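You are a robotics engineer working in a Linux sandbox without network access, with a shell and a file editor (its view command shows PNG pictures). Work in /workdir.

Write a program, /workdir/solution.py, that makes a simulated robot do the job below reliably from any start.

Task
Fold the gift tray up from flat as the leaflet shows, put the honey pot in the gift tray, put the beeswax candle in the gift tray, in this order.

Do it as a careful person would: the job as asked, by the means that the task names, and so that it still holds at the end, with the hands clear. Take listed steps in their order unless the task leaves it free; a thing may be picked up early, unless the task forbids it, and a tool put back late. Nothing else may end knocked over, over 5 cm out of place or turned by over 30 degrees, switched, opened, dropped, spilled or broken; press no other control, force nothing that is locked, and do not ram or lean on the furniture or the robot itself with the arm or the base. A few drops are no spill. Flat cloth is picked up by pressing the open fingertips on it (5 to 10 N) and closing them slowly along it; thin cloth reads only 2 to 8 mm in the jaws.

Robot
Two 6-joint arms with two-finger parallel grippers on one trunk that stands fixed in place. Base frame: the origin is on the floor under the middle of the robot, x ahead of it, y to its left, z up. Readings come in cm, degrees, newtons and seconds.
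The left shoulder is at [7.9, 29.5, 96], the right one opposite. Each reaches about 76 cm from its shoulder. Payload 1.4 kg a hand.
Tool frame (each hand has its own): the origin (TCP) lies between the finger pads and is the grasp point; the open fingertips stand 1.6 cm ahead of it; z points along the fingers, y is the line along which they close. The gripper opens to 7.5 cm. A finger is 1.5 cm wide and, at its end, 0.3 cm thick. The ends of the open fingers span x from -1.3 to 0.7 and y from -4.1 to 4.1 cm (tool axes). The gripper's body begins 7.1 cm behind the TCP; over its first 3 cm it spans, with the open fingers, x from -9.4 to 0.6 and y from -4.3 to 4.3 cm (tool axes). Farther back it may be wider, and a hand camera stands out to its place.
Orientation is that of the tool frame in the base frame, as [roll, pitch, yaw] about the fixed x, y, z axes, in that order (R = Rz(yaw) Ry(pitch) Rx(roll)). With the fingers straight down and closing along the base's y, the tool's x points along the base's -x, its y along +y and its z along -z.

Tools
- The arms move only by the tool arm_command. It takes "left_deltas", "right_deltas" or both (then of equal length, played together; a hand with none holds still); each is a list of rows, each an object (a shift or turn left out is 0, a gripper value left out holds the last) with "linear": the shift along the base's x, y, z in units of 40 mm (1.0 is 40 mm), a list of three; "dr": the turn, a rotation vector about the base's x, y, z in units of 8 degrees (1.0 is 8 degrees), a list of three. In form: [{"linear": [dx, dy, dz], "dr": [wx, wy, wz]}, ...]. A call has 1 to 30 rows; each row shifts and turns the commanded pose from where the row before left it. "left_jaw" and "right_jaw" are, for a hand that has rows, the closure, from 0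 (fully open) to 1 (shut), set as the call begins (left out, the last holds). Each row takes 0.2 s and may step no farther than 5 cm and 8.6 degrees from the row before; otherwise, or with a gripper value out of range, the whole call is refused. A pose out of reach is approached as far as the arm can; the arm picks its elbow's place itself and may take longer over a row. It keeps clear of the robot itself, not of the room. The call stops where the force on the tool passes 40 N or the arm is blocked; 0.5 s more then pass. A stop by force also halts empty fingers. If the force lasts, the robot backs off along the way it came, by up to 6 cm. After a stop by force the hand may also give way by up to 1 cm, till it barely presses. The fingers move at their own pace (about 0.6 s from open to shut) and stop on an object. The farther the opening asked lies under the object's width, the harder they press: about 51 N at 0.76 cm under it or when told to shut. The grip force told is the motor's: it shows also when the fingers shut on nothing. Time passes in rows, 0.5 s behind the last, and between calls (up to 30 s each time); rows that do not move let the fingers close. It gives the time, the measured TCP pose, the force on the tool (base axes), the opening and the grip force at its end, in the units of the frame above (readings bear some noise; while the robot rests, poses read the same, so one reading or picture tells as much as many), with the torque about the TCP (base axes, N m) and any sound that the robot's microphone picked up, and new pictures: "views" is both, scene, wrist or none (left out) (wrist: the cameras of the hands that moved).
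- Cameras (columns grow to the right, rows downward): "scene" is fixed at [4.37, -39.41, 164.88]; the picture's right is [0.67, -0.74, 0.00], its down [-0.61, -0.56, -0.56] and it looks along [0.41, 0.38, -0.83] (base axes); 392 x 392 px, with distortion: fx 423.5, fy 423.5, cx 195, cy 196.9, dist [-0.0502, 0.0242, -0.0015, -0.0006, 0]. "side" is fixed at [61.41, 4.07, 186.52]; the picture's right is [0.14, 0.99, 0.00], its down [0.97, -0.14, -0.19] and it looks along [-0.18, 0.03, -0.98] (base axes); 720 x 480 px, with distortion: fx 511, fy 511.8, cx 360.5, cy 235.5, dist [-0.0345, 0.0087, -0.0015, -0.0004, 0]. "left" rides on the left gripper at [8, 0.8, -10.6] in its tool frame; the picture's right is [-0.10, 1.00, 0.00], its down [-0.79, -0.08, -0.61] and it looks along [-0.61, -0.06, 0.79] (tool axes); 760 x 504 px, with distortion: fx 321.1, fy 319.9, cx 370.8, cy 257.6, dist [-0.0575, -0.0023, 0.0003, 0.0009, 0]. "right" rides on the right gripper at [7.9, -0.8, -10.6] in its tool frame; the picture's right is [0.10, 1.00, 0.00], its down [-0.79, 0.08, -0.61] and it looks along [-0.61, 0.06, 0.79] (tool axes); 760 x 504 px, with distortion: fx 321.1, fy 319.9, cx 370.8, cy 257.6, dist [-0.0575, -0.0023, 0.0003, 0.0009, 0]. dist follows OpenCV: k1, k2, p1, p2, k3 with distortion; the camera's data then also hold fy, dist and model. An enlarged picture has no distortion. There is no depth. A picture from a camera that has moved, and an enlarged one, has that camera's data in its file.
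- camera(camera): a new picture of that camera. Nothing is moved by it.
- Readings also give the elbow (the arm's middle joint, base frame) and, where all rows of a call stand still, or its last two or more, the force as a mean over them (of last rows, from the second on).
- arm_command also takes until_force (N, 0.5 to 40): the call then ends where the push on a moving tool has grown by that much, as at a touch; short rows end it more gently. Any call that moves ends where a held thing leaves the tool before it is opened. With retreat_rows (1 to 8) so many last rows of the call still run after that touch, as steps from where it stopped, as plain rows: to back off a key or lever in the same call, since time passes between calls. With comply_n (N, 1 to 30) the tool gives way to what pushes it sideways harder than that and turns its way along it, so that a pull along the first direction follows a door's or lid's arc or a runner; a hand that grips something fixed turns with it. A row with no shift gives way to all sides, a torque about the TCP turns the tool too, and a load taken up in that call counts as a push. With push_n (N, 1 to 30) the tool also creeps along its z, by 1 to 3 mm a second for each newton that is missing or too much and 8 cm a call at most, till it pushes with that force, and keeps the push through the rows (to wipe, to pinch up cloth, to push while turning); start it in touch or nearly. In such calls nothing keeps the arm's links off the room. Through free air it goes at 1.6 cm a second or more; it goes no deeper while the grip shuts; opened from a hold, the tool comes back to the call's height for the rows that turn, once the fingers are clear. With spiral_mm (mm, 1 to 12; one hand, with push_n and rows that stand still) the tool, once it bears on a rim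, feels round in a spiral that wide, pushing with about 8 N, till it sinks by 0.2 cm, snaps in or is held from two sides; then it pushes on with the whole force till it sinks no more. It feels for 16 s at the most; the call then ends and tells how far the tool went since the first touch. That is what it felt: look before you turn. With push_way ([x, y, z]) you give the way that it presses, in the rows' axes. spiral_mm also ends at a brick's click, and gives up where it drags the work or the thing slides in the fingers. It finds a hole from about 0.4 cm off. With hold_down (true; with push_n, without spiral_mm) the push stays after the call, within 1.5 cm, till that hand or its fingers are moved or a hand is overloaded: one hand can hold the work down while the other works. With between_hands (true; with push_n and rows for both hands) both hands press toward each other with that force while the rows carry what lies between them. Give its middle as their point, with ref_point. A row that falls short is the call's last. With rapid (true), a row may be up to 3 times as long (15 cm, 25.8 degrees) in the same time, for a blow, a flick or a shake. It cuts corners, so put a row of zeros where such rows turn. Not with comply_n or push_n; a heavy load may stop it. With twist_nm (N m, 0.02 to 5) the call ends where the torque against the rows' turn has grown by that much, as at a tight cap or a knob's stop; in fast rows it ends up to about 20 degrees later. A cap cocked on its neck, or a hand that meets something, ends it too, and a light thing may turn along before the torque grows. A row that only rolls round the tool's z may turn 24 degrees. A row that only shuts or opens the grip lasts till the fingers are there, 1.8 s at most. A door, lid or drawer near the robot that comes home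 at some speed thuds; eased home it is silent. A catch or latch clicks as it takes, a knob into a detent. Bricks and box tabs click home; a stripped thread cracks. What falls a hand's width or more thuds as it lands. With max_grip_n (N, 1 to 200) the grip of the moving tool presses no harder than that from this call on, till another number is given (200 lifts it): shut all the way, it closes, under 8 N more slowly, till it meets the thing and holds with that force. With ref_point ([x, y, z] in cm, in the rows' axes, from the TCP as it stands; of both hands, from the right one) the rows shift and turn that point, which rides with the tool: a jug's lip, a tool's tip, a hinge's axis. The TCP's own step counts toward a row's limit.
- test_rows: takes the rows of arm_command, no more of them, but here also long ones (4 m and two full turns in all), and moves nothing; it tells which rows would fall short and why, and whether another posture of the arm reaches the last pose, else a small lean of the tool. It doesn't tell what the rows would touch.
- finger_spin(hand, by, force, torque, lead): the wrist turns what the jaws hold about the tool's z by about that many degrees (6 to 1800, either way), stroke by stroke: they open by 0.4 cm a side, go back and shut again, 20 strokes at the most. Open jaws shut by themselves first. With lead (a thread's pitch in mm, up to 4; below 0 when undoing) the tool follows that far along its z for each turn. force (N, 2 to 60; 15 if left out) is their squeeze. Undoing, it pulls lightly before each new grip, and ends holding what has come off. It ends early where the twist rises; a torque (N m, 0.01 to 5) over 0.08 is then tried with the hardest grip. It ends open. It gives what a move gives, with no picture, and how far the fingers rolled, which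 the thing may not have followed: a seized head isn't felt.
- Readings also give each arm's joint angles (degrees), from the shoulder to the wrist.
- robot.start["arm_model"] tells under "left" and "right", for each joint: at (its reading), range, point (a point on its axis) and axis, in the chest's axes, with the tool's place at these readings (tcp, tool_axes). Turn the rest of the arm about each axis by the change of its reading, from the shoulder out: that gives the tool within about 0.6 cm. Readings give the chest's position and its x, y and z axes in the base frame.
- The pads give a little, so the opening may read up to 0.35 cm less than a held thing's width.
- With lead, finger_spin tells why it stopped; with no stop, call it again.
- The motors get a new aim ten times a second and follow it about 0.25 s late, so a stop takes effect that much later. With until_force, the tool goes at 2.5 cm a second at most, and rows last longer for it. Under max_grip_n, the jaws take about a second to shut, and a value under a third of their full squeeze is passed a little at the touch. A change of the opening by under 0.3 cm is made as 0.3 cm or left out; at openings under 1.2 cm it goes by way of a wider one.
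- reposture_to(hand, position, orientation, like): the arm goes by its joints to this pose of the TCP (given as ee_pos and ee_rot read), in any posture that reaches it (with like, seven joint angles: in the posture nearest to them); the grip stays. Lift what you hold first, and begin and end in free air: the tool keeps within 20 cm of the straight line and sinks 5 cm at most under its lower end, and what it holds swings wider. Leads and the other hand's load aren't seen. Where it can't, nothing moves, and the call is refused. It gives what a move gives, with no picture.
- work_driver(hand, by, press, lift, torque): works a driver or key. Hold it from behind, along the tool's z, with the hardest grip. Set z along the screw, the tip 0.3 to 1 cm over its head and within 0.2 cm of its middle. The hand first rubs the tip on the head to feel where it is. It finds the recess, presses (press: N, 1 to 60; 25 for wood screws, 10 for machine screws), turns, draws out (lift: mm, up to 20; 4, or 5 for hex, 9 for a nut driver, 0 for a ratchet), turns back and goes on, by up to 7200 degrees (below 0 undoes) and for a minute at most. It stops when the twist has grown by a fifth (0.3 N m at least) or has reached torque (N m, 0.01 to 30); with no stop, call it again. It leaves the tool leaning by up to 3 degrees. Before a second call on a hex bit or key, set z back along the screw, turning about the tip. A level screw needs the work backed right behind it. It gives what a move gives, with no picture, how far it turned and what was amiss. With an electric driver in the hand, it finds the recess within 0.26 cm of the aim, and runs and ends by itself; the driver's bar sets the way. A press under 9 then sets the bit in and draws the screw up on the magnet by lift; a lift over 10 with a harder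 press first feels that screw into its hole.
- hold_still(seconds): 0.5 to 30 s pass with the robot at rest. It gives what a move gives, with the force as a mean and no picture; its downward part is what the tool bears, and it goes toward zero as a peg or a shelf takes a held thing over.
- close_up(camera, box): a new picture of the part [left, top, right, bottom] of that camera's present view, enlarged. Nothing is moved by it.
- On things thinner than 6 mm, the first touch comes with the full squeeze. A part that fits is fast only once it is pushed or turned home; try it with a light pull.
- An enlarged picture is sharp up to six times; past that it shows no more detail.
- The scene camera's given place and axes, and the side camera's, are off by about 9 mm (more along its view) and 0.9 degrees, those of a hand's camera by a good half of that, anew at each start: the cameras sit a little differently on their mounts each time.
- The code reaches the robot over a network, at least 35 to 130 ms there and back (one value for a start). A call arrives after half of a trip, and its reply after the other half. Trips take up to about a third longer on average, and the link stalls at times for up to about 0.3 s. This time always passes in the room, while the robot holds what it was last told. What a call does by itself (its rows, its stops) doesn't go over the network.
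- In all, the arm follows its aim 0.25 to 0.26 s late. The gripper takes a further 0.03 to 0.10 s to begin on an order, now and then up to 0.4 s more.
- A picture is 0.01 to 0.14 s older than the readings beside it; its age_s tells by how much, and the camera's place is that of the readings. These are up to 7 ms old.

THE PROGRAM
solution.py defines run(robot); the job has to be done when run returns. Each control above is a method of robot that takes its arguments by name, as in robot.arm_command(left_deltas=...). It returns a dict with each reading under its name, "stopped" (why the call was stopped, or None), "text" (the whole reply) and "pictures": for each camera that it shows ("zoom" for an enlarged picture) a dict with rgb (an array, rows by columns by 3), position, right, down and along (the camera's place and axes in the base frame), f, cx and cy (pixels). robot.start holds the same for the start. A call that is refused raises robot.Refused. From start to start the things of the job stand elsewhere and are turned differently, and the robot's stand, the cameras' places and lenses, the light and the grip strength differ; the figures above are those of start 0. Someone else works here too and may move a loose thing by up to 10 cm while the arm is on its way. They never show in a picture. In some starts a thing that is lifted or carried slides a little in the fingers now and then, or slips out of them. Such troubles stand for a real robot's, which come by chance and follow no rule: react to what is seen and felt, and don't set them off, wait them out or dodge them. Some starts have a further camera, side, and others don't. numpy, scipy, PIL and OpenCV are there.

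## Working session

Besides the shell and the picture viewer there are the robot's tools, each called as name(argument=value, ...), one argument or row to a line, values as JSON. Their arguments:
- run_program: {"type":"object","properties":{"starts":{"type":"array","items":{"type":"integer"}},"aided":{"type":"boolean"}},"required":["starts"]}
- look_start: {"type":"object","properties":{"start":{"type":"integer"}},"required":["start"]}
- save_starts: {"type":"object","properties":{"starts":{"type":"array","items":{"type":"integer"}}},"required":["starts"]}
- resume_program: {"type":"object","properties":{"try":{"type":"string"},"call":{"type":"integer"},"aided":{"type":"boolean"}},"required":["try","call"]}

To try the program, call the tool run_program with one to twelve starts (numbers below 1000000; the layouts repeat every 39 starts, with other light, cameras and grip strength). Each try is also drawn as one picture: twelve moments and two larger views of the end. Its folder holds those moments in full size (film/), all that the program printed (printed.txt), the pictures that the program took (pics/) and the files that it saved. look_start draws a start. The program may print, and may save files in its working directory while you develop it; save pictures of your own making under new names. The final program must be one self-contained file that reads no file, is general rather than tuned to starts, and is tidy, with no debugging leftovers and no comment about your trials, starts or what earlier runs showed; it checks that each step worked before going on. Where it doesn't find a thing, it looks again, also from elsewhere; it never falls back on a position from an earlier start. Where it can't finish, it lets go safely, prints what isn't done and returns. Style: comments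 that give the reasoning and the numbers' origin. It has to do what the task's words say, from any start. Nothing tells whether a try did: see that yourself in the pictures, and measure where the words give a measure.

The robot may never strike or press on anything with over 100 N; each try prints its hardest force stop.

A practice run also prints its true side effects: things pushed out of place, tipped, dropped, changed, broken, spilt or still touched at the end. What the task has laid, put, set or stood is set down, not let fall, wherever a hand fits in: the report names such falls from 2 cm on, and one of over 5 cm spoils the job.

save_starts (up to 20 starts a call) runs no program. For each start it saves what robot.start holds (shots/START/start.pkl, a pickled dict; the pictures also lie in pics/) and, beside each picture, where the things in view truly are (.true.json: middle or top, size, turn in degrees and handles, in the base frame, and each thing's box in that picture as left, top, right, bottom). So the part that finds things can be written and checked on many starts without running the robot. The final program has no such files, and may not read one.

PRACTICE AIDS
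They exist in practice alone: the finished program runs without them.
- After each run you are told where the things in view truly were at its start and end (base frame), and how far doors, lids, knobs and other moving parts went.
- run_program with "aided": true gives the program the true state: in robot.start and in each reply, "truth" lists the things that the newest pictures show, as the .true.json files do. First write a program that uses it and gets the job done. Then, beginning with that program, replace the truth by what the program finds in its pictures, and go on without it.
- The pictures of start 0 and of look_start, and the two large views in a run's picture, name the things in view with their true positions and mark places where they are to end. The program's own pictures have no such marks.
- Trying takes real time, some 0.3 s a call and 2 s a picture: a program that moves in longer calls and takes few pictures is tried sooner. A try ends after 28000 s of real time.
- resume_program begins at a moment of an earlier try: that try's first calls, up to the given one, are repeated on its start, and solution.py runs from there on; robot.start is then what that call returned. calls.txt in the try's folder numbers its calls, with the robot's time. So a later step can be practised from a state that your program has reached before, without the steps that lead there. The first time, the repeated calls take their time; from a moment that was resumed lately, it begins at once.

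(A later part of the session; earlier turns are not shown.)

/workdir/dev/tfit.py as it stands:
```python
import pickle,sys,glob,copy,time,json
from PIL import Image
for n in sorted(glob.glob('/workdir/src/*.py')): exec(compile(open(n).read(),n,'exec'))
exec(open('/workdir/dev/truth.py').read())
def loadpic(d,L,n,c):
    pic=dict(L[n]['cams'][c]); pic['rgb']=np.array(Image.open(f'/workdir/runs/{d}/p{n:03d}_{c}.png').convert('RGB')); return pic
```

```bash
cd /workdir && cat src/a_base.py src/b_model.py src/c_arm.py
```

```text
import collections
import contextlib
import copy
import itertools

import cv2
import numpy as np
from scipy import ndimage
from scipy.spatial.transform import Rotation

# Lengths are in cm, angles in degrees, forces in N. TABLE is the top's nominal height: the
# calibration shifts each arm's frame until the flat blank lies at it.
TABLE = 74.0
FORWARD, LEFT, UP = np.eye(3)
SIGNS = (1, -1)


class Failed(Exception):
    """A step could not be done; the text says why."""


class Slipped(Failed):
    """The robot ended a move because what it held has left the fingers."""


def sin(a):
    return np.sin(np.radians(a))


def cos(a):
    return np.cos(np.radians(a))


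def angle_of(x, y):
    return np.degrees(np.arctan2(y, x))


def unit(azimuth):
    return np.array([cos(azimuth), sin(azimuth), 0.0])


def turn(vector):
    """Rotation matrix of a rotation vector in degrees."""
    return cv2.Rodrigues(np.radians(np.asarray(vector, float)))[0]


def turn_vector(matrix):
    return Rotation.from_matrix(matrix).as_rotvec(degrees=True)


def wrap(angle, period=360.0):
    return (angle + period / 2) % period - period / 2


def length(vector):
    return np.linalg.norm(vector, axis=-1)


# ---------------------------------------------------------------- the tray's shape

# The blank as measured flat, in cm from the floor's middle: u runs along it, v across it.
CARD = 0.3
WALL_HINGE, WALL_EDGE = 5.65, 11.0
EAR_HINGE = 8.49
OUTER_HINGE, TOP_HINGE, INNER_HINGE, INNER_EDGE = 8.83, 14.14, 14.81, 20.0
END_HEIGHT = TOP_HINGE - OUTER_HINGE + CARD


def make_panels():
    """name -> (parent, hinge point, hinge axis, outline, cut edges as runs of corners)."""
    floor = [(8.8, 5.65), (-8.8, 5.65), (-8.8, -5.65), (8.8, -5.65)]
    panels = {"floor": (None, None, None, floor, [])}
    for s in SIGNS:
        wall = [(8.58, s * WALL_HINGE), (8.58, s * WALL_EDGE), (-8.58, s * WALL_EDGE), (-8.58, s * WALL_HINGE)]
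        panels["wall", s] = ("floor", (0, s * WALL_HINGE), (s, 0), wall, [wall[1:3]])
        for e in SIGNS:
            ear = [(e * u, s * v) for u, v in ((8.58, 10.78), (11.3, 10.6), (13.8, 9.25), (13.8, 6.35),
                                               (13.45, 6.0), (8.58, 6.0))]
            panels["ear", e, s] = (("wall", s), (e * EAR_HINGE, 0), (0, -e), ear, [ear])
    for e in SIGNS:
        parent = "floor"
        for name, u0, u1, v0, v1 in (("outer", OUTER_HINGE, TOP_HINGE, 5.8, 5.8),
                                     ("top", TOP_HINGE, INNER_HINGE, 5.4, 5.4),
                                     ("inner", INNER_HINGE, INNER_EDGE, 5.35, 5.13)):
            box = [(e * u0, v0), (e * u1, v1), (e * u1, -v1), (e * u0, -v0)]
            cuts = [] if name == "top" else [box[:2], box[2:]]
            if name == "inner":
                cuts += [[(e * u, v0), (e * u, v1)] for u, v0, v1 in (
                    (u1, -1.8, 1.8), (u1, 4.2, 5.1), (u1, -4.2, -5.1), (20.33, 2.2, 3.8), (20.33, -2.2, -3.8))]
            panels[name, e] = (parent, (e * u0, 0), (0, -e), box, cuts)
            parent = (name, e)
    return panels


PANELS = make_panels()
HINGES = [name for name in PANELS if name != "floor"]
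RIMS = {name: np.concatenate([np.linspace([*a, 0], [*b, 0], int(length(np.subtract(a, b))) + 1, endpoint=False)
                              for a, b in zip(outline, outline[1:] + outline[:1])])
        for name, (_, _, _, outline, _) in PANELS.items()}


def make_edge_points(spacing=0.45):
    """Points along every cut edge and floor slot: panel number, place, direction out of the card."""
    number, place, outward = [], [], []

    def add(k, a, b, inside):
        a, b = np.array(a), np.array(b)
        length = np.linalg.norm(b - a)
        normal = np.array([b[1] - a[1], a[0] - b[0]]) / length
        normal *= np.sign(normal @ (a - inside))
        count = int(length / spacing)
        for t in (np.arange(count) + 0.5) / max(count, 1):
            number.append(k)
            place.append([*(a + t * (b - a)), 0.0])
            outward.append([*normal, 0.0])

    for k, (_, _, _, outline, cuts) in enumerate(PANELS.values()):
        for run in cuts:
            for a, b in zip(run, run[1:]):
                add(k, a, b, np.mean(outline, 0))
    for e in SIGNS:
        for s in SIGNS:
            add(0, (e * 8.0, s * 1.9), (e * 8.0, s * 4.1), np.zeros(2))
            add(0, (e * 8.0, s * 1.8), (e * 8.46, s * 1.8), np.zeros(2))
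            add(0, (e * 8.0, s * 4.17), (e * 8.46, s * 4.17), np.array([0, s * 9.0]))
    return np.array(number), np.array(place), np.array(outward)


EDGE_PANEL, EDGE_PLACE, EDGE_OUT = make_edge_points()


class Tray:
    """The tray's state as one vector: middle (3), lean (2), direction of u (1), then each crease's angle."""

    def __init__(self, state):
        self.state = state

    @property
    def middle(self):
        return self.state[:3].copy()

    @property
    def yaw(self):
        return self.state[5]

    @property
    def axes(self):
        return turn([*self.state[3:5], 0]) @ turn(self.yaw * UP)

    def __getitem__(self, hinge):
        return self.state[6 + HINGES.index(hinge)]

    def __setitem__(self, hinge, angle):
        self.state[6 + HINGES.index(hinge)] = angle

    def copy(self):
        return Tray(self.state.copy())

    def at(self, u, v, z=0.0):
        """A point of the base frame; z counts from the floor's underside."""
        return self.state[:3] + self.axes @ [u, v, z]

    def local(self, point):
        return (point - self.state[:3]) @ self.axes

    def move(self, vector=np.zeros(3), about=np.zeros(3), shift=np.zeros(3)):
        """Turns the whole tray about a point, then shifts it."""
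        axes = turn(vector) @ self.axes
        self.state[:3] = about + turn(vector) @ (self.state[:3] - about) + shift
        lean = np.cross(UP, axes[:, 2]) / np.sinc(np.arccos(min(axes[2, 2], 1.0)) / np.pi)
        self.state[3:5] = np.degrees(lean[:2])
        self.state[5] = angle_of(*(turn(-np.degrees(lean)) @ axes)[:2, 0])
        return self

    def lay(self):
        self.state[2:5] = TABLE, 0.0, 0.0
        return self

    def folded(self, hinge, angle):
        tray = self.copy()
        tray[hinge] = angle
        return tray

    def frame(self, panel):
        return [part[1 + HINGES.index(panel)] for part in self.frames()]

    def place(self, panel, hold):
        """The hand's pose for a grip on a panel."""
        rotation, shift = self.frame(panel)
        return Pose(rotation @ hold.point + shift, rotation @ hold.axes)

    def face(self, panel, u, v):
        """A point of a panel's outer face (the blank's underside), and the direction out of that face."""
        rotation, shift = self.frame(panel)
        return rotation @ [u, v, -CARD / 2] + shift, -rotation[:, 2]

    def follow(self, before, poses):
        """Poses that were planned for the tray in an earlier place, carried along to this one."""
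        spin = wrap(self.yaw - before.yaw) * UP
        return [pose.turned(spin, before.middle).moved(self.middle - before.middle) for pose in poses]

    def hold_of(self, panel, pose):
        """The grip that a hand in this pose has on a panel."""
        rotation, shift = self.frame(panel)
        axes = rotation.T @ pose.axes
        return on_panel(*((pose.point - shift) @ rotation)[:2], angle_of(*axes[:2, 2]), np.sign(axes[2, 1]))

    def frames(self):
        """Each panel's rotation and shift, from the flat blank's middle plane into the base frame."""
        frames = {"floor": (self.axes, self.at(0, 0, CARD / 2))}
        for name, angle in zip(HINGES, self.state[6:]):
            parent, point, axis = PANELS[name][:3]
            point, fold = np.array([*point, 0.0]), turn(np.array([*axis, 0.0]) * angle)
            rotation, shift = frames[parent]
            frames[name] = (rotation @ fold, shift + rotation @ (point - fold @ point))
        return np.array([r for r, _ in frames.values()]), np.array([t for _, t in frames.values()])

    def outlines(self):
        """The corners of every panel in the base frame."""
        return [np.c_[panel[3], np.zeros(len(panel[3]))] @ rotation.T + shift
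                for rotation, shift, panel in zip(*self.frames(), PANELS.values())]

    def rim(self, without=None):
        """Points along the panels' outlines."""
        return np.concatenate([RIMS[name] @ rotation.T + shift
                               for name, rotation, shift in zip(PANELS, *self.frames()) if name != without])

    def stages(self, middle, spin):
        """Five states on the way to a place and through a turn about the vertical."""
        shift = np.array([*middle[:2], TABLE]) - self.middle
        return [self.copy().move(part * spin * UP, self.middle, part * shift) for part in np.linspace(0, 1, 5)]


# ---------------------------------------------------------------- the arms

DOWN = np.diag([-1.0, 1.0, -1.0])
TIP = np.array([0.0, 0.0, 1.7])
# Link lengths and ranges are those of the robot's arm_model, whose third joint never moves.
SHOULDER, WRIST = np.array([6.0, 30.0, 96.0]), np.array([4.4, 0.0, 16.63])
UPPER_ARM, FOREARM, FOREARM_BEND, HAND_LINK = 26.4, 25.224, 13.76, 7.4
RANGES = np.array([[-148, 173], [-88, 118], [FOREARM_BEND, 175], [-88, 88], [2, 178], [-118, 118]])
# Each joint is a spring (N m per degree) behind dry friction, which leaves it this many degrees short.
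STIFFNESS = np.radians([80, 80, 80, 10, 10, 10])
LAG = np.array([0.3, 1.1, 0.85, 0.8, 0.75, 0.65])


class Pose:
    """The point between the fingertips, the tool's axes, and the force to press with there."""

    def __init__(self, point, axes, force=np.zeros(3)):
        self.point, self.axes, self.force = np.array(point, float), axes, np.array(force, float)

    def moved(self, shift):
        return Pose(self.point + shift, self.axes)

    def turned(self, vector, about):
        rotation = turn(vector)
        return Pose(about + rotation @ (self.point - about), rotation @ self.axes)

    def back(self, distance):
        return self.moved(-distance * self.axes[:, 2])

    def pressing(self, force):
        return Pose(self.point, self.axes, force)

    def towards(self, other, part):
        return Pose(self.point + part * (other.point - self.point),
                    turn(part * turn_vector(other.axes @ self.axes.T)) @ self.axes,
                    self.force + part * (other.force - self.force))


def pointing(camera, tilt=0.0, way=0.0):
    """Tool axes with the camera at one azimuth and the fingers tilted from straight down toward another."""
    return turn(tilt * unit(way - 90)) @ turn((camera - 180) * UP) @ DOWN


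def touching(point, axes, gap=0.0, normal=UP):
    """The pose in which the fingertips (1.5 by 0.3 cm each) touch a face at a point with their nearest corner."""
    return Pose(point + axes[:, :2] @ (np.clip(normal @ axes[:, :2] / 0.1, -1, 1) * [0.75, gap / 2 + 0.3]), axes)


def on_panel(u, v, heading, flip):
    """A grip on a panel, in the flat blank's axes: where the fingertips are and which way they point."""
    return Pose([u, v, 0], np.c_[flip * unit(heading + 90), flip * UP, unit(heading)])


def forward(side, joints):
    """TCP and tool axes for six joint angles."""
    swing, pitch = turn(-side * joints[0] * UP), sum(joints[1:4]) - 180
    links = np.array([joints[1], joints[1] + joints[2] - FOREARM_BEND, pitch + 180])
    reach = np.array([UPPER_ARM, FOREARM, HAND_LINK])
    axes = swing @ turn(pitch * LEFT) @ turn(side * (joints[4] - 90) * FORWARD) @ turn(side * joints[5] * UP) @ DOWN
    wrist = SHOULDER * [1, side, 1] + swing @ [2 + reach @ sin(links), 0, reach @ cos(links)]
    return wrist + axes @ WRIST, axes


def inverse(side, tcp, axes):
    """Joint angles for tool poses (any number at once), and how many cm the arm is short of full stretch."""
    wrist = tcp - axes @ WRIST - SHOULDER * [1, side, 1]
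    swing = angle_of(wrist[..., 0], wrist[..., 1])
    rows = np.moveaxis(axes @ DOWN, (-2, -1), (0, 1))
    outward, across = cos(swing) * rows[0] + sin(swing) * rows[1], cos(swing) * rows[1] - sin(swing) * rows[0]
    pitch = angle_of(rows[2, 2], outward[2])
    r = length(wrist[..., :2]) - 2 + HAND_LINK * sin(pitch)
    z = wrist[..., 2] + HAND_LINK * cos(pitch)
    span = np.hypot(r, z)
    elbow = np.degrees(np.arccos(np.clip((span ** 2 - UPPER_ARM ** 2 - FOREARM ** 2) / (2 * UPPER_ARM * FOREARM), -1, 1)))
    lift = angle_of(z, r) - angle_of(UPPER_ARM + FOREARM * cos(elbow), FOREARM * sin(elbow))
    elbow = elbow + FOREARM_BEND
    joints = np.stack([-side * swing, lift, elbow, pitch + 180 - lift - elbow,
                       90 - side * np.degrees(np.arcsin(np.clip(across[2], -1, 1))),
                       side * angle_of(across[1], across[0])], -1)
    return joints, UPPER_ARM + FOREARM - span


class Arm:
    """One arm: its calibration, what it was last told, and the commands that bring it to a pose."""

    def __init__(self, name, side, reply):
        self.name, self.side = name, side
        # Camera shift (3) and turn (3) on the hand, joint offsets (6), shift of the whole arm (3).
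        self.error = np.zeros(15)
        self.read(reply)
        self.adopt(self.measured)
        picture = reply["pictures"][name]
        tcp, axes = forward(side, self.measured)
        self.mount = (picture["position"] - tcp) @ axes, np.array([picture[k] for k in ("right", "down", "along")]) @ axes

    def read(self, reply):
        axes = Rotation.from_euler("xyz", reply[self.name + "_ee_rot"], degrees=True).as_matrix()
        self.measured = inverse(self.side, np.array(reply[self.name + "_ee_pos"], float), axes)[0]
        self.gap = reply[self.name + "_finger_gap"]

    def adopt(self, joints):
        """Takes these joint angles as what the robot now holds as its command."""
        self.planned, self.sent = joints.copy(), forward(self.side, joints)
        self.way, self.force = np.zeros(6), np.zeros(3)

    def true_pose(self, joints, error=None):
        error = self.error if error is None else error
        tcp, axes = forward(self.side, joints + error[6:12])
        return Pose(tcp + error[12:] + axes @ TIP, axes)

    @property
    def pose(self):
        return self.true_pose(self.measured)

    @property
    def aim(self):
        return self.true_pose(self.planned).pressing(self.force)

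    def solve(self, points, axes):
        """The joint readings for fingertip poses, and how many degrees they keep from their limits."""
        joints, slack = inverse(self.side, points - axes @ TIP - self.error[12:], axes)
        joints = joints - self.error[6:12]
        # Near full stretch the elbow's angle says little, so each cm of reach left counts as 5 degrees.
        return joints, np.minimum(np.minimum(joints - RANGES[:, 0], RANGES[:, 1] - joints).min(-1), 5 * slack)

    def joints_in(self, view):
        """The joint readings at which a picture of this hand's camera was taken."""
        axes = view.axes.T @ self.mount[1]
        return inverse(self.side, view.position - axes @ self.mount[0], axes)[0]

    def place_camera(self, view, hand, error):
        view.position = hand.point + hand.axes @ (self.mount[0] + error[:3] - TIP)
        view.axes = self.mount[1] @ (hand.axes @ turn(error[3:6])).T

    def command(self, pose):
        """The TCP pose to ask for: ahead by each joint's lag, and by the spring travel that gives the force."""
        joints, spare = self.solve(pose.point, pose.axes)
        if spare < 0:
            raise Failed(f"the {self.name} hand cannot reach")
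        self.way = np.clip(self.way + (joints - self.planned) / 0.1, -1, 1)
        self.planned, self.force = joints, pose.force
        ahead = joints + LAG * self.way
        if pose.force.any():
            here = self.true_pose(joints).point
            levers = np.array([self.true_pose(joints + step).point - here for step in 0.01 * np.eye(6)])
            ahead += levers / np.radians(0.01) / 100 @ pose.force / STIFFNESS
        return forward(self.side, ahead)


def row(start, end, part=1.0):
    """One row of arm_command: that part of the way between two TCP poses, in its units of 4 cm and 8 degrees."""
    return {"linear": (part * (end[0] - start[0]) / 4).tolist(),
            "dr": (part * turn_vector(end[1] @ start[1].T) / 8).tolist()}
```

```bash
cd /workdir && cat src/d_see.py; cat mk.py; ls dev; cat sum.sh dry.sh
```

```text
# ---------------------------------------------------------------- seeing

class View:
    """One picture with its camera; the camera's pose may be corrected by a fit."""

    def __init__(self, picture):
        self.rgb = np.asarray(picture["rgb"])
        self.position = np.array(picture["position"], float)
        self.axes = np.array([picture["right"], picture["down"], picture["along"]], float)
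        self.focal = np.array([picture["f"], picture.get("fy", picture["f"])], float)
        self.centre = np.array([picture["cx"], picture["cy"]], float)
        self.dist = picture.get("dist", [0.0] * 5)
        red, green, blue = cv2.split(cv2.GaussianBlur(self.rgb.astype(np.float32), (0, 0), 0.7))
        # Green against blue is 0.6 to 0.9 on the yellow card, lit or shaded, and under 0.35 on wood.
        self.yellow = (green - blue) / (green + blue + 16)
        dark = (np.maximum(red, green) < 62) & (self.yellow < 0.42)
        # Broad dark areas are the robot's hands; the card's dark cut edges are too thin to count.
        self.hidden = cv2.dilate(cv2.morphologyEx(dark.astype(np.uint8), cv2.MORPH_OPEN, np.ones((9, 9))),
                                 np.ones((7, 7))).astype(np.float32)
        # +1 where the picture is yellow, -1 where it is not, 0 where a hand is in the way.
        self.vote = np.clip((self.yellow - 0.4) / 0.1, -1, 1) * (1 - self.hidden)

    def project(self, points):
        local = (np.asarray(points, float) - self.position) @ self.axes.T
        depth = np.maximum(local[..., 2], 1e-3)
        x, y = local[..., 0] / depth, local[..., 1] / depth
        k1, k2, p1, p2, k3 = self.dist
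        r = np.minimum(x * x + y * y, 3.0)
        gain = 1 + k1 * r + k2 * r * r + k3 * r ** 3
        bent = np.stack([x * gain + 2 * p1 * x * y + p2 * (r + 2 * x * x),
                         y * gain + p1 * (r + 2 * y * y) + 2 * p2 * x * y], -1)
        return np.clip(bent * self.focal + self.centre, -1e4, 1e4)

    def ground(self, pixel, height):
        """Where the ray through a pixel meets a level plane."""
        lens = np.array([[self.focal[0], 0, self.centre[0]], [0, self.focal[1], self.centre[1]], [0, 0, 1]])
        ray = np.r_[cv2.undistortPoints(np.array([[pixel]], float), lens, np.array(self.dist))[0, 0], 1] @ self.axes
        return self.position + ray * (height - self.position[2]) / min(ray[2], -1e-3)

    def sample(self, image, pixels, outside=0.0):
        pixels = pixels.astype(np.float32)
        return cv2.remap(image, pixels[..., 0], pixels[..., 1], cv2.INTER_LINEAR,
                         borderMode=cv2.BORDER_CONSTANT, borderValue=outside)


def edge_points(tray, sides=0):
    """Points along the cut edges (sides of 1 or -1 put them on a face), their way out of the card, its normal."""
    rotations, shifts = (part[EDGE_PANEL] for part in tray.frames())
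    points = np.einsum("nij,nj->ni", rotations, EDGE_PLACE + np.multiply.outer(sides, UP) * CARD / 2) + shifts
    return points, np.einsum("nij,nj->ni", rotations, EDGE_OUT), rotations[:, :, 2]


def covered(tray, eye, points, own=None):
    """Whether a panel (other than each point's own) lies between the eye and the points."""
    hit = np.zeros(len(points), bool)
    for k, (rotation, shift, panel) in enumerate(zip(*tray.frames(), PANELS.values())):
        a, b = (eye - shift) @ rotation, (points - shift) @ rotation
        t = a[2] / np.where(abs(a[2] - b[:, 2]) < 1e-9, 1e-9, a[2] - b[:, 2])
        cross = a[:2] + t[:, None] * (b[:, :2] - a[:2])
        outline = np.array(panel[3])
        edge = np.roll(outline, -1, 0) - outline
        offset = cross[:, None] - outline
        area = edge[:, 0] * offset[..., 1] - edge[:, 1] * offset[..., 0]
        inside = (area >= 0).all(1) | (area <= 0).all(1)
        hit |= inside & (t > 0) & (t < 1) & (True if own is None else own != k)
    return hit


def backed(tray, eye, points, own=None):
    """Whether the eye sees card in the direction of the points, however far behind them."""
    return covered(tray, eye, eye + 3 * (points - eye), own)


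def match_edges(view, tray, reach):
    """Looks across each visible model edge, up to reach pixels, for where the yellow ends.

    Returns which points were looked at, which were found, where, the direction looked along, and on which face.
    """
    eye = view.position
    middles, outward, facing = edge_points(tray)
    to_eye = (eye - middles) / length(eye - middles)[:, None]
    cut_shows = (outward * to_eye).sum(1) > 0.3
    sides = np.sign((facing * to_eye).sum(1))
    pixels = view.project(middles)
    along = view.project(middles + 0.05 * np.cross(facing, outward)) - pixels
    normal = along[:, ::-1] * [1, -1] / (length(along)[:, None] + 1e-9)
    wide, thick = ((normal * (view.project(middles + 0.05 * way) - pixels)).sum(1) / 0.05 for way in (outward, facing))
    # A face seen nearly edge-on (under 2.5 px per cm) shows too little yellow, but its brown cut
    # face ends the yellow of the card behind it. So does that of any edge with card behind.
    thin = abs(wide) < 2.5
    near, far = (backed(tray, eye, middles + 0.6 * way * sides[:, None] * facing, EDGE_PANEL) for way in SIGNS)
    sides = np.where(thin & ~near, -sides, sides)
    normal *= np.where(thin, -sides * np.sign(thick), np.sign(wide))[:, None]
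    points = edge_points(tray, sides)[0]
    pixels = view.project(points)
    usable = np.where(thin, cut_shows & (near | far) & (abs(thick) > 5),
                      cut_shows | (EDGE_PANEL == 0) | ~backed(tray, eye, points + 0.3 * outward, EDGE_PANEL))
    usable &= ~covered(tray, eye, points - 0.15 * outward, EDGE_PANEL)
    usable &= view.sample(view.hidden, pixels[None], 1.0)[0] < 0.5
    steps = np.arange(-reach - 3, reach + 4)
    line = pixels[:, None] + steps[None, :, None] * normal[:, None]
    profile = view.sample(view.yellow, line)
    inner = (profile[:, :-6] + profile[:, 1:-5] + profile[:, 2:-4]) / 3
    drop = inner - (profile[:, 4:-2] + profile[:, 5:-1]) / 2
    drop[(inner < 0.45) | (view.sample(view.hidden, line, 1.0)[:, 3:-3] > 0.5)] = 0
    weight = np.minimum(drop, 0.35) * np.exp(-0.5 * (steps[3:-3] / reach) ** 2) + 0.1 * drop
    peak = (drop >= np.roll(drop, 1, 1)) & (drop >= np.roll(drop, -1, 1))
    peak[:, [0, -1]] = False
    best = np.argmax(weight * peak, 1)
    rows = np.arange(len(best))
    found = usable & peak[rows, best] & (drop[rows, best] > 0.17)
    before, here, after = (drop[rows, np.clip(best + k, 0, 2 * reach)] for k in (-1, 0, 1))
    fine = np.clip(0.5 * (before - after) / np.minimum(before - 2 * here + after, -1e-6), -0.5, 0.5)
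    return usable, found, pixels + (best - reach + fine)[:, None] * normal, normal, sides


def search(views, tray, span, step, yaw_span, yaw_step):
    """The tray shifted and turned on a grid to where its outline best parts yellow from the rest."""
    probes = []
    for view in views:
        points, outward, _ = (part[EDGE_PANEL > 0][::3] for part in edge_points(tray))
        outside = points + max(0.6, step / 2) * outward
        outside = outside[~backed(tray, view.position, outside)]
        inside = points - max(0.6, step / 2) * outward
        probes.append((np.r_[inside, outside] - tray.middle, np.r_[np.ones(len(inside)), -np.ones(len(outside))]))
    steps = step * np.arange(-round(span / step), round(span / step) + 1)
    shifts = np.array([[x, y, 0] for x in steps for y in steps])
    yaws = yaw_step * np.arange(-round(yaw_span / yaw_step), round(yaw_span / yaw_step) + 1)
    score = np.array([sum(view.sample(view.vote, view.project((tray.middle + shifts)[:, None]
                                                               + points @ turn(yaw * UP).T)) @ signs
                          for view, (points, signs) in zip(views, probes)) for yaw in yaws])
    # Among equal scores the nearest place wins.
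    score = score - 0.3 * length(shifts) / step - 0.3 * abs(yaws)[:, None] / yaw_step
    yaw, shift = np.unravel_index(score.argmax(), score.shape)
    return tray.copy().move(yaws[yaw] * UP, tray.middle, shifts[shift])


def find_fingertips(views, guesses):
    """The two open fingertips: the top of what stays dark in all of one hand's pictures, near each guess."""
    bright = cv2.GaussianBlur(np.max([view.rgb.max(2) for view in views], 0).astype(np.float32), (0, 0), 0.6)
    tips = []
    for left, top in guesses.astype(int) - 45:
        patch = cv2.resize(bright[top:top + 130, left:left + 90], None, fx=3, fy=3)
        dark = cv2.morphologyEx((patch < np.percentile(patch, [8, 70]).mean()).astype(np.uint8),
                                cv2.MORPH_OPEN, np.ones((7, 7)))
        labels = ndimage.label(dark)[0]
        rows, columns = np.nonzero(labels == np.bincount(labels[-1], minlength=2)[1:].argmax() + 1)
        if len(rows) == 0 or rows.min() == 0:
            return None
        tips.append([left + (columns[rows < rows.min() + 6].mean() - 1) / 3, top + (rows.min() - 1) / 3])
    return np.array(tips)


def find_table_edge(views, y):
    """x of the table's front edge at y: the longest straight step from dark to the table's pale wood."""
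    xs, ys = np.arange(5, 50, 0.1), np.arange(-30, 30, 0.5)
    best = (0.0, None)
    for slope in np.arange(-0.06, 0.061, 0.01):
        grid = np.stack(np.broadcast_arrays(xs[:, None] + slope * ys, y + ys, TABLE), -1)
        support = np.zeros(len(xs) - 6)
        for view in views:
            pixels = view.project(grid)
            blue = view.sample(view.rgb[..., 2].astype(np.float32), pixels, np.nan)
            yellow = view.sample(view.yellow, pixels) > 0.55
            wood = np.percentile(view.rgb[..., 2], 80)
            step = np.clip((blue[6:] - blue[:-6]) / wood, 0, 0.6) * (blue[6:] > 0.5 * wood)
            support += np.nansum(step * ~yellow[:-6], 1)
        support = ndimage.gaussian_filter1d(support, 2.0)
        best = max(best, (support.max(), xs[3 + support.argmax()]), key=lambda pair: pair[0])
    # A full step of 0.6 along 12 cm is the least that counts.
    return best[1] if best[0] > 0.6 * 24 else None


# Radius against height of the two things, as measured in pictures. Where the pot turns its pale
# label to the camera, only the part above the label is coloured, so that is a second outline.
SHAPES = {"honey pot": np.array([[[2.55, 0.1], [2.6, 4.9], [2.55, 6.5]], [[2.6, 4.0], [2.6, 4.9], [2.55, 6.5]]]),
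          "beeswax candle": np.array([[[2.2, 0.1], [2.3, 1.0], [2.15, 2.0], [1.8, 3.0], [1.25, 4.0], [0.5, 4.7]]])}


def outline_score(view, shapes, feet, offset, tray=None):
    """For each foot point, how much more deeply coloured it is just inside the thing's outline than outside."""
    red, green, blue = cv2.split(view.rgb.astype(np.float32))
    colour = np.clip(((red - blue) / (red + blue + 16) - 0.3) / 0.3, 0, 1)
    usable = 1 - view.hidden
    for corners in tray.outlines() if tray else []:
        if ((corners - view.position) @ view.axes[2]).min() > 1:
            hull = cv2.convexHull(view.project(corners).astype(np.int32))
            cv2.polylines(cv2.fillConvexPoly(usable, hull, 0), [hull], True, 0, 9)
    ray = feet + 3 * UP - view.position
    level = np.cross(ray, UP)
    rising = np.cross(level, ray)
    around = np.arange(0, 360, 12)[:, None, None]
    normal = cos(around) * level / length(level)[:, None] + sin(around) * rising / length(rising)[:, None]
    flat = length(normal[..., :2])[..., None] + 1e-6
    scores = []
    for shape in shapes:
        radius, height = shape[(flat * shape[:, 0] + normal[..., 2:] * shape[:, 1]).argmax(-1)].transpose(2, 0, 1)
        rim = feet + radius[..., None] * normal * [1, 1, 0] / flat + height[..., None] * UP
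        inside, outside = view.project(rim - offset * normal), view.project(rim + offset * normal)
        seen = view.sample(usable, inside) * view.sample(usable, outside)
        scores.append((seen * (view.sample(colour, inside) - view.sample(colour, outside))).mean(0))
    return np.mean(scores, 0)


def orangeness(view, foot):
    """How far the reddest part of what stands there leans to red: honey is above 0.2, wax and card below."""
    points = foot + np.mgrid[-1.5:1.6:0.5, -1.5:1.6:0.5, 0.5:4.6:0.5].reshape(3, -1).T
    red, green, blue = view.sample(view.rgb.astype(np.float32), view.project(points)[None])[0].T
    deep = (red - blue) / (red + blue + 16) > 0.5
    return np.percentile(((red - green) / (red + green + 1))[deep], 85) if deep.sum() > 60 else np.nan


def find_thing(name, views, tray, low, high, alone=False):
    """The foot of a thing that stands between two corners on the table, or None.

    Unless it is known to be alone there, its colour has to tell it from the other thing.
    """
    shape = SHAPES[name]
    feet = np.mgrid[low[0]:high[0], low[1]:high[1], TABLE:TABLE + 1].reshape(3, -1).T
    scores = np.array([outline_score(view, shape, feet, 0.8, tray) for view in views])
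    # The leaflet's yellow drawings stand off the table, so no two views agree on a place for them.
    total = scores.sum(0)
    for _ in range(6):
        best = total.argmax()
        if scores[:, best].max() > 0.35:
            clear = [view for view, score in zip(views, scores[:, best]) if score > 0.6 * scores[:, best].max()]
            # From straight above the pot shows only its lid, so one picture of the honey is enough.
            hues = [hue for hue in (orangeness(view, feet[best]) for view in clear) if not np.isnan(hue)]
            if alone or hues and (max(hues) > 0.2) == (name == "honey pot"):
                near = feet[best] + np.mgrid[-1.5:1.55:0.1, -1.5:1.55:0.1, 0:1].reshape(3, -1).T
                return near[sum(outline_score(view, shape, near, 0.25, tray) for view in clear).argmax()]
        total[length(feet - feet[best]) < 6] = -1
    return None


class Tracker:
    """A Kalman filter over both arms' calibration and the tray, fed with the card's edges in hand pictures.

    The hands truly lie some degrees and millimetres from their readings. Constant joint offsets,
    a shift of the arm and the camera's seat explain that to about 1 mm and 0.4 degrees.
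    """

    ARM_SPREAD = np.r_[[0.5] * 3, [0.4] * 3, [1.0, 1.0, 1.0, 1.5, 1.5, 2.0], [0.7] * 3]
    # The corner of each open finger that its camera sees as the tip, in tool axes from the TCP.
    FINGERTIPS = np.array([[0.72, -3.92, 1.55], [0.72, 3.92, 1.55]])

    def __init__(self, arms):
        self.arms = arms
        self.tray = Tray(np.r_[42.0, 0.0, TABLE, np.zeros(3 + len(HINGES))])
        self.spread = np.diag(np.r_[self.ARM_SPREAD, self.ARM_SPREAD, np.full(len(self.tray.state), 0.2)] ** 2)
        self.doubt(10, 30)

    def reset(self, index, spread):
        self.spread[index, :] = self.spread[:, index] = 0
        self.spread[index, index] = spread ** 2

    def doubt(self, shift, yaw, lean=0.0, folds=None):
        """Says how far off the tray's state may be now that it was handled; without lean it lies on the table."""
        for k, spread in enumerate([shift, shift, shift if lean else 0.03, lean + 0.15, lean + 0.15, yaw]):
            self.reset(30 + k, spread)
        for hinge, spread in (folds or {}).items():
            self.reset(36 + HINGES.index(hinge), spread)

    def part(self, arm):
        return slice(0, 15) if arm is self.arms[0] else slice(15, 30)

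    @property
    def state(self):
        return np.r_[self.arms[0].error, self.arms[1].error, self.tray.state]

    def store(self, state, spread):
        for arm in self.arms:
            arm.error = state[self.part(arm)].copy()
        self.tray.state[:] = state[30:48]
        self.spread = spread[:48, :48].copy()

    def seat_camera(self, arm, views):
        """Finds how the camera sits on its hand from where it sees the open fingertips."""
        view, state = views[0], self.state

        def tips(x):
            arm.place_camera(view, Pose(TIP, np.eye(3)), x[self.part(arm)])
            return view.project(self.FINGERTIPS).ravel()

        joints, guess = arm.joints_in(view), tips(state)
        slope = np.array([tips(state + step) - guess for step in 0.01 * np.eye(48)]).T / 0.01
        arm.place_camera(view, arm.true_pose(joints, np.zeros(15)), np.zeros(15))
        seen = find_fingertips(views, guess.reshape(2, 2))
        if seen is None:
            return False
        miss = seen.ravel() - guess
        weight = np.linalg.inv(slope @ self.spread @ slope.T + 1.5 ** 2 * np.eye(4))
        if miss @ weight @ miss > 25:
            return False
        gain = self.spread @ slope.T @ weight
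        self.store(state + gain @ miss, self.spread - gain @ slope @ self.spread)
        return True

    def fit(self, arm, view, joints, span=1.5, yaw_span=6.0, loaded=False):
        """Corrects the state from one picture and the camera's pose in it. Returns how well it fits; 0 if not."""
        # The last six numbers are this one picture's unexplained hand pose, which grows under load.
        wobble = np.repeat([0.4, 1.2] if loaded else [0.12, 0.4], 3)
        prior = np.r_[self.state, np.zeros(6)]
        spread = np.diag(np.r_[np.zeros(48), wobble ** 2])
        spread[:48, :48] = self.spread
        precision = np.linalg.inv(spread)

        def model(x):
            hand = arm.true_pose(joints, x[self.part(arm)])
            arm.place_camera(view, hand.turned(x[51:], hand.point).moved(x[48:51]), x[self.part(arm)])
            return Tray(x[30:48])

        def misses(x):
            points = edge_points(model(x), sides)[0][found]
            return np.einsum("ni,ni->n", view.project(points) - pixels[found], normals[found])

        state = prior.copy()
        tray = model(state)
        if span > 3:
            tray = search([view], tray, span, 1.5, yaw_span, 5.0)
        state[30:48] = search([view], tray, min(span, 2.0), 0.5, min(yaw_span, 6.0), 2.0).state
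        free = np.r_[np.arange(48)[self.part(arm)], 30:54]
        for reach in (16, 16, 10, 6, 4):
            usable, found, pixels, normals, sides = match_edges(view, model(state), reach)
            if found.sum() < 25:
                break
            miss, slope = misses(state), np.zeros((found.sum(), len(state)))
            slope[:, free] = np.array([misses(state + step) - miss for step in 0.01 * np.eye(54)[free]]).T / 0.01
            start, left = state, miss
            for _ in range(4):
                weighted = slope.T / (reach / 3) ** 2 / (1 + (4 * left / reach) ** 2)
                spread = np.linalg.inv(precision + weighted @ slope)
                state = prior + spread @ weighted @ (slope @ (start - prior) - miss)
                left = miss + slope @ (state - start)
        usable, found, *_ = match_edges(view, model(state), 3)
        self.quality = usable.sum(), found.sum(), (state - prior) @ precision @ (state - prior)
        if found.sum() < max(25, 0.55 * usable.sum()) or self.quality[2] > 70:
            model(prior)
            return 0
        self.store(state, spread)
        return found.sum() - usable.sum() / 2
import sys,glob,pickle,base64,zlib
# mk.py final | mk.py K1 [run K0]: builds solution.py
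s=''.join(open(f).read() for f in sorted(glob.glob('src/*.py')))
if sys.argv[1]!='final':
    state,k0,n0='',0,0
    if len(sys.argv)>2:
        d=glob.glob(f'runs/{sys.argv[2]}*')[0]; k0=int(sys.argv[3]); b=open(f'{d}/state{k0}.pkl','rb').read(); n0=pickle.loads(b)[0]
        state=base64.b64encode(zlib.compress(b)).decode(); print('resume',d[5:],'call',n0)
    s+=open('dev/truth.py').read()+f'STATE={state!r}\nK0={k0}\nK1={sys.argv[1]}\nN0={n0}\n'+open('dev/hook.py').read()
import os
if os.environ.get("X"): s+=open("dev/"+os.environ["X"]+".py").read()
open('solution.py','w').write(s); compile(s,'solution.py','exec')
cam.py
dry.py
e1.py
e10.py
e11.py
e12.py
e13.py
e2.py
e3.py
e4.py
e5.py
e6.py
e7.py
e8.py
e9.py
hook.py
imp.py
kin.py
lib0.py
load.py
nofold.py
probe.py
refit.py
resurvey.py
t1.py
t2.py
t3.py
tfit.py
truth.py
w_ear.py
why.py
x1.py
x2.py
x3.py
#!/bin/bash
# sum.sh run [start]: one line for each step
for d in /workdir/runs/$1_start${2:-*}; do echo "## ${d##*/}"; python3 - $d <<'P'
import sys,re
line=''
for l in open(sys.argv[1]+'/out.txt'):
    l=l.rstrip()
    if l.startswith('==='): p=l.split(); k=f'{p[2]}@{p[4]}'
    elif l.startswith('>>>'): line=k+' '+re.sub(r"[\[\]',]",'',l[4:])
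    elif l.startswith('FAILED'): line+=' **'+l[7:130]+'**'
    elif '!!' in l: line+=' click' if 'click' in l else ' (left)' if 'left the tool' in l else ' ['+l.split('[',1)[1][1:60]+']'
    elif l.startswith('<<<'):
        e,t=l[4:].split('| T'); t=t.split('edge')[0]
        E=re.findall(r'[WEO][-\d/?]+',e); T=re.findall(r'[WEO][-\d/?]+',t)
        kind={'first_wall':'W','second_wall':'W','set_wall':'WE','fold_ear':'E','raise_end':'EO','roll_end':'WO','turn_across':'W'}.get(line.split()[1],'')
        pos=re.sub(r',-?0\.[01]\)',')',e.split(' W')[0].split(' E')[0].split(' O')[0]) if line.split()[1] in('slide','turn_across','survey','roll_end') else ''
        print(line,pos,*[x for x in E if x[0] in kind],*(['|']+[x for x in T if x[0] in kind] if kind else [])); line=''
    elif l.startswith('FINISHED'): print(l)
    elif re.match(r'[\w<>.]+(Error|Failed|Slipped)',l): print(line,l[:200]); line=''
P
done
#!/bin/bash
cd /workdir; python3 dev/dry.py ${1:-30} $(seq 0 2 38) > /tmp/a & python3 dev/dry.py ${1:-30} $(seq 1 2 37) > /tmp/b; wait; cat /tmp/a /tmp/b | sort -n | sed -E 's/no posture was found to//; s/, (.)[a-z]* / \1/g' | cut -c1-200
```

```bash
cd /workdir && cat dev/resurvey.py; cat dev/hook.py; cat dev/load.py; cat dev/truth.py | head -60
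```

```text
# replays the survey of a run from its log
exec(open('/workdir/dev/tfit.py').read())
def many(f):
    with open(f,'rb') as h:
        while True:
            try: yield pickle.load(h)
            except EOFError: return
def shots_of(d,upto=24):
    L={r['n']:r for r in many(f'/workdir/runs/{d}/log.pkl')}
    start=dict(L[0]); start['pictures']={c:loadpic(d,L,0,c) for c in L[0]['cams']}
    class R: pass
    R.start=start; j=Job(R)
    shots=[(a,v,a.joints_in(v)) for a in j.arms for v in [View(start['pictures'][a.name])]]
    for n in range(1,upto):
        if n in L and L[n]['call']=='camera':
            c=L[n]['kw']['camera']; a=j.arm(1 if c=='left' else -1); v=View(loadpic(d,L,n,c)); shots.append((a,v,a.joints_in(v)))
    return j,shots,start
if __name__=='__main__':
    j,shots,start=shots_of(sys.argv[1],int(sys.argv[2]))
    for a,v,q in shots: a.place_camera(v,a.true_pose(q),a.error)
    for a in j.arms: j.tracker.seat_camera(a,[v for o,v,_ in shots[:8] if o is a])
    print(len(shots),j.make_out(shots),j.edge,j.things)
    for t in start['truth']:
        if t['name'] in SHAPES:
            foot=np.array([*t['centre'][:2],74.])
            feet=foot+np.mgrid[-2.5:2.6:0.5,-2.5:2.6:0.5,0:1].reshape(3,-1).T
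            for k,(a,v,q) in enumerate(shots):
                s=outline_score(v,SHAPES[t['name']],feet,0.8,j.tray); print(t['name'],k,a.name,'%.2f'%s.max(),feet[s.argmax()][:2],'hue %.2f'%orangeness(v,feet[s.argmax()]),v.project(foot).round())

# ======== development hook
import pickle,time,traceback,base64,zlib
from PIL import Image
OUT=open('out.txt','w'); LOG=[]
def say(*a): print(*a,file=OUT,flush=True)
class Proxy:
    def __init__(s,robot): s._r=robot; s.start=robot.start; s.Refused=robot.Refused; s.n=N0; s.truth=robot.start.get('truth'); s.clock=robot.start.get('clock',0); s.log('start',{},robot.start)
    def log(s,name,kw,r):
        d={k:v for k,v in r.items() if k!='pictures'}
        d['cams']={c:{a:b for a,b in p.items() if a!='rgb'} for c,p in r.get('pictures',{}).items()}
        for c,p in r.get('pictures',{}).items(): Image.fromarray(p['rgb']).save(f'p{s.n:03d}_{c}.png',compress_level=1)
        d['call']=name; d['kw']=kw; d['n']=s.n; s.last=r
        if r.get('pictures') and 'truth' in r: s.truth=r['truth']
        s.clock=r.get('clock',s.clock); LOG.append(d)
        with open('log.pkl','ab') as f: pickle.dump(d,f)
    def __getattr__(s,name):
        def f(**kw):
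            try: r=getattr(s._r,name)(**kw)
            except s.Refused as e: say('REFUSED',name,e); raise
            s.n+=1; s.log(name,kw,r)
            if name=='test_rows' and 'short' in r['text']: say('   test',r['text'][:5],r['text'][r['text'].find('('):][:70])
            x=[f'{k}={v}' for k,v in r.items() if ('reach' in k or 'heard' in k or k=='stopped') and v]
            if x: say('   !!',s.n,x)
            return r
        return f
def st(t):
    f=lambda k:'/'.join('%d'%round(t[h]) if t[h]==t[h] else '?' for h in HINGES if h[0] in k)
    s=t.state; return (f'({s[0]:.1f},{s[1]:.1f},{s[2]-74:.1f}) l{np.round(s[3])+0:.0f},{np.round(s[4])+0:.0f} y{s[5]:.1f} W{f("wall")} E{f("ear")} O{f(("outer","top","inner"))}').replace(' E0/0/0/0','').replace(' O0/0/0/0/0/0','').replace(' l0,0','').replace(' W0/0','')
def install(job):
    P=job.robot; fit0=Tracker.fit; move0=Mover.move; choose0=Mover.choose
    def fit(self,arm,view,joints,*a,**k):
        pre=pickle.dumps(([x.__dict__ for x in self.arms],self.tray.state,self.spread,arm.name,joints,a,k,{x:y for x,y in view.__dict__.items() if np.size(y)<20}))
        ok=fit0(self,arm,view,joints,*a,**k); fit.n+=1
        open(f'f{fit.n:03d}.pkl','wb').write(pre); Image.fromarray(view.rgb).save(f'f{fit.n:03d}.png',compress_level=1)
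        Image.fromarray(draw(view,self.tray)).save(f'o{fit.n:03d}.jpg',quality=85)
        T=st(true_tray(P.truth,self.tray)) if P.truth else ''
        say(f'{P.n} fit{fit.n}',arm.name[0],'ok' if ok else 'BAD','%d/%d m%.0f'%(self.quality[1],self.quality[0],self.quality[2]),st(self.tray),*(['| T',T] if T!=fit.T else [])); fit.T=T
        return ok
    fit.n=0; fit.T=''; Tracker.fit=fit
    def move(self,paths,*a,**k):
        try: return move0(self,paths,*a,**k)
        finally:
            who=traceback.extract_stack(limit=6); who=[w for w in who[:-1] if w.name not in('go','grip','travel','pinch','nudge')][-1]
            for arm in {**paths,**(k.get('gaps') or {})}:
                e=inverse(arm.side,*arm.sent)[0]-arm.measured
                say(f'{P.n} t{P.clock:.0f} {who.name}:{who.lineno}',arm.name[0],','.join('%.1f'%x for x in arm.aim.point-[0,0,74]),'off',','.join('%.1f'%x for x in arm.pose.point-arm.aim.point),'%.0f°'%length(turn_vector(arm.pose.axes@arm.aim.axes.T)),'gap',arm.gap,*(['%.0fN'%P.last[arm.name+'_finger_force']] if arm.gap>0.5 and P.last.get(arm.name+'_finger_force',0)>1 else []),*(['F',np.round(arm.force)] if arm.force.any() else []))
                with open('lag.pkl','ab') as f: pickle.dump((arm.name,arm.planned,arm.way,e,arm.force,k.get('pace',1),k.get('rest',0),who.name,who.lineno),f)
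    Mover.move=move
    def choose(self,options,what,*a,**k):
        options=list(options); r=choose0(self,options,what,*a,**k); sc=[o[0] for o in options if o[1] is r[0]]
        say('   choose',what,len(options),'best %.1f took %.1f'%(max(o[0] for o in options),sc[0]),[x for x in r[1:] if isinstance(x,(tuple,int,float))],*[f'{arm.name[0]} cam{angle_of(*p[-1].axes[:2,0]):.0f} tilt{np.degrees(np.arccos(-p[-1].axes[2,2])):.0f} way{angle_of(*p[-1].axes[:2,2]):.0f}' for arm,p in r[0].items()]); return r
    Mover.choose=choose
    notice0=Mover.notice
    def notice(self,*a,**k):
        t=time.time(); r=notice0(self,*a,**k); T={t['name']:t.get('centre') for t in P.truth or []}
        say('   notice',*[f"{n[0]}{'' if n in r else '?'} {f[:2]} T{T.get(n)}" for n,f in self.things.items()],'%.1fs'%(time.time()-t)); return r
    Mover.notice=notice
    def peek(self,arm):
        self.robot.camera(camera=self.other(arm).name)
        ends=[self.tray.local(arm.pose.point+k*arm.gap/2*arm.pose.axes[:,1]) for k in (1,-1)]
        say('   peek',P.n,'tips',*['%.1f,%.1f,%.1f'%tuple(x) for x in sorted(ends,key=lambda x:abs(x[0]))],st(true_tray(P.truth,self.tray)).replace('nan','?') if P.truth else '')
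    Mover.peek=peek
def checkpoint(job,k):
    d={a:b for a,b in job.__dict__.items() if a!='robot'}
    open(f'state{k}.pkl','wb').write(pickle.dumps((job.robot.n,flat(d)))); say(f'=== step {k} call {job.robot.n} t{job.robot.clock:.0f}')
def flat(d):
    T=d['tracker']; r={k:v for k,v in d.items() if k not in('arms','tracker','tray')}
    return dict(rest=r,arms=[a.__dict__ for a in d['arms']],tray=T.tray.state,spread=T.spread)
def run(robot):
    P=Proxy(robot)
    if STATE:
        s=pickle.loads(zlib.decompress(base64.b64decode(STATE)))[1]; job=Job.__new__(Job); job.robot=P; job.__dict__.update(presses={1:0,-1:0},clicked=set(),placed=[],variety=1.0,dice=np.random.default_rng(0),outcomes=[{}]); job.arms=[Arm.__new__(Arm) for _ in range(2)]
        for a,d in zip(job.arms,s['arms']): a.__dict__.update(d)
        job.tracker=Tracker(job.arms); job.tray=job.tracker.tray; job.tray.state[:]=s['tray']; job.tracker.spread=s['spread']; job.__dict__.update(s['rest'])
    else: job=Job(P)
    install(job)
    attempt0=Job.attempt; count=[K0]
    class Done(Exception): pass
    def attempt(self,action,*args):
        checkpoint(job,count[0])
        if count[0]>=K1: raise Done
        count[0]+=1; tag=[x for x in args if isinstance(x,(int,str))]; say('>>>',action.__name__,tag)
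        def f(*a):
            try: action(*a)
            except Failed as e:
                w=[x for x in traceback.extract_tb(e.__traceback__) if x.name not in('f','move','go','nudge','grip')]
                say('FAILED',e,*[f'{x.name}:{x.lineno}' for x in w]); raise
        f.__name__=action.__name__
        r=attempt0(self,f,*args); say('<<<',st(job.tray),'| T',st(true_tray(P.truth,job.tray)) if P.truth else '','edge %.1f'%(job.edge or 0)); return r
    Job.attempt=attempt
    try: job.work(); checkpoint(job,count[0]); print('finished after',count[0],'steps'); say('FINISHED')
    except Done: print('reached step',count[0])
    except Exception as e:
        say(traceback.format_exc()); print('GAVE UP in step',count[0]-1,e)
# exec this: job_at(run,k) gives a Dry job in the state of a checkpoint
import sys; _a=sys.argv; __n=__name__; __name__='x'; exec(open('/workdir/dev/dry.py').read()); __name__=__n
h=open('/workdir/dev/hook.py').read(); exec(h[h.index('def st(t)'):h.index('def install')])
np.set_printoptions(precision=1,suppress=True,linewidth=200)
def job_at(run,k):
    d=glob.glob(f'/workdir/runs/{run}*')[0]; s=pickle.load(open(f'{d}/state{k}.pkl','rb'))[1]; j=Dry(3,True)
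    for a,x in zip(j.arms,s['arms']): a.__dict__.update(x)
    j.tray.state[:]=s['tray']; j.tracker.spread=s['spread']; j.__dict__.update(s['rest']); print(st(j.tray)); return j
np.set_printoptions(precision=2,suppress=True,linewidth=220)
TN={('wall',-1):'front wall',('wall',1):'back wall'}
for e,en in((-1,'left'),(1,'right')):
    for s,sn in((-1,'front'),(1,'back')): TN['ear',e,s]=f'{en} {sn} ear'
    TN['outer',e]=f'{en} outer wall'; TN['top',e]=f'{en} wall top'; TN['inner',e]=f'{en} inner wall'
def true_tray(truth,like=None):
    """truth as a Tray; with like, in that tray's sense of u (nan where unseen)"""
    T={t['name'].replace('gift tray ',''):t for t in truth}
    g=T.get('gift tray',{'centre':[np.nan]*3,'yaw':np.nan,'tilt':np.nan})
    tr=Tray(np.r_[g['centre'][:2],g['centre'][2]-0.1,g['tilt'],0,g['yaw'],np.full(12,np.nan)]); f=1
    if like is not None:
        votes=[]
        for h,n in TN.items():
            if n in T and h[0] in('wall','outer'):
                l=like.local(np.array(T[n]['pivot'])); votes.append(np.sign(l[1 if h[0]=='wall' else 0])*h[1])
        if (abs(wrap(g['yaw']-like.yaw))>90 if 'gift tray' in T else sum(votes)<0): f=-1; tr.state[5]=wrap(tr.yaw+180)
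    for h,n in TN.items():
        if n in T: tr[(h[0],)+tuple(f*x for x in h[1:])]=T[n]['now']
    return tr
def draw(view,tray,reach=3):
    im=view.rgb.copy(); us,fo,px,nm,sd=match_edges(view,tray,reach)
    P=view.project(edge_points(tray,sd)[0])
    for p,u,f in zip(P,us,fo):
        if u: cv2.circle(im,(int(round(p[0])),int(round(p[1]))),1,(0,255,0) if f else (255,0,0),-1)
    return im
```

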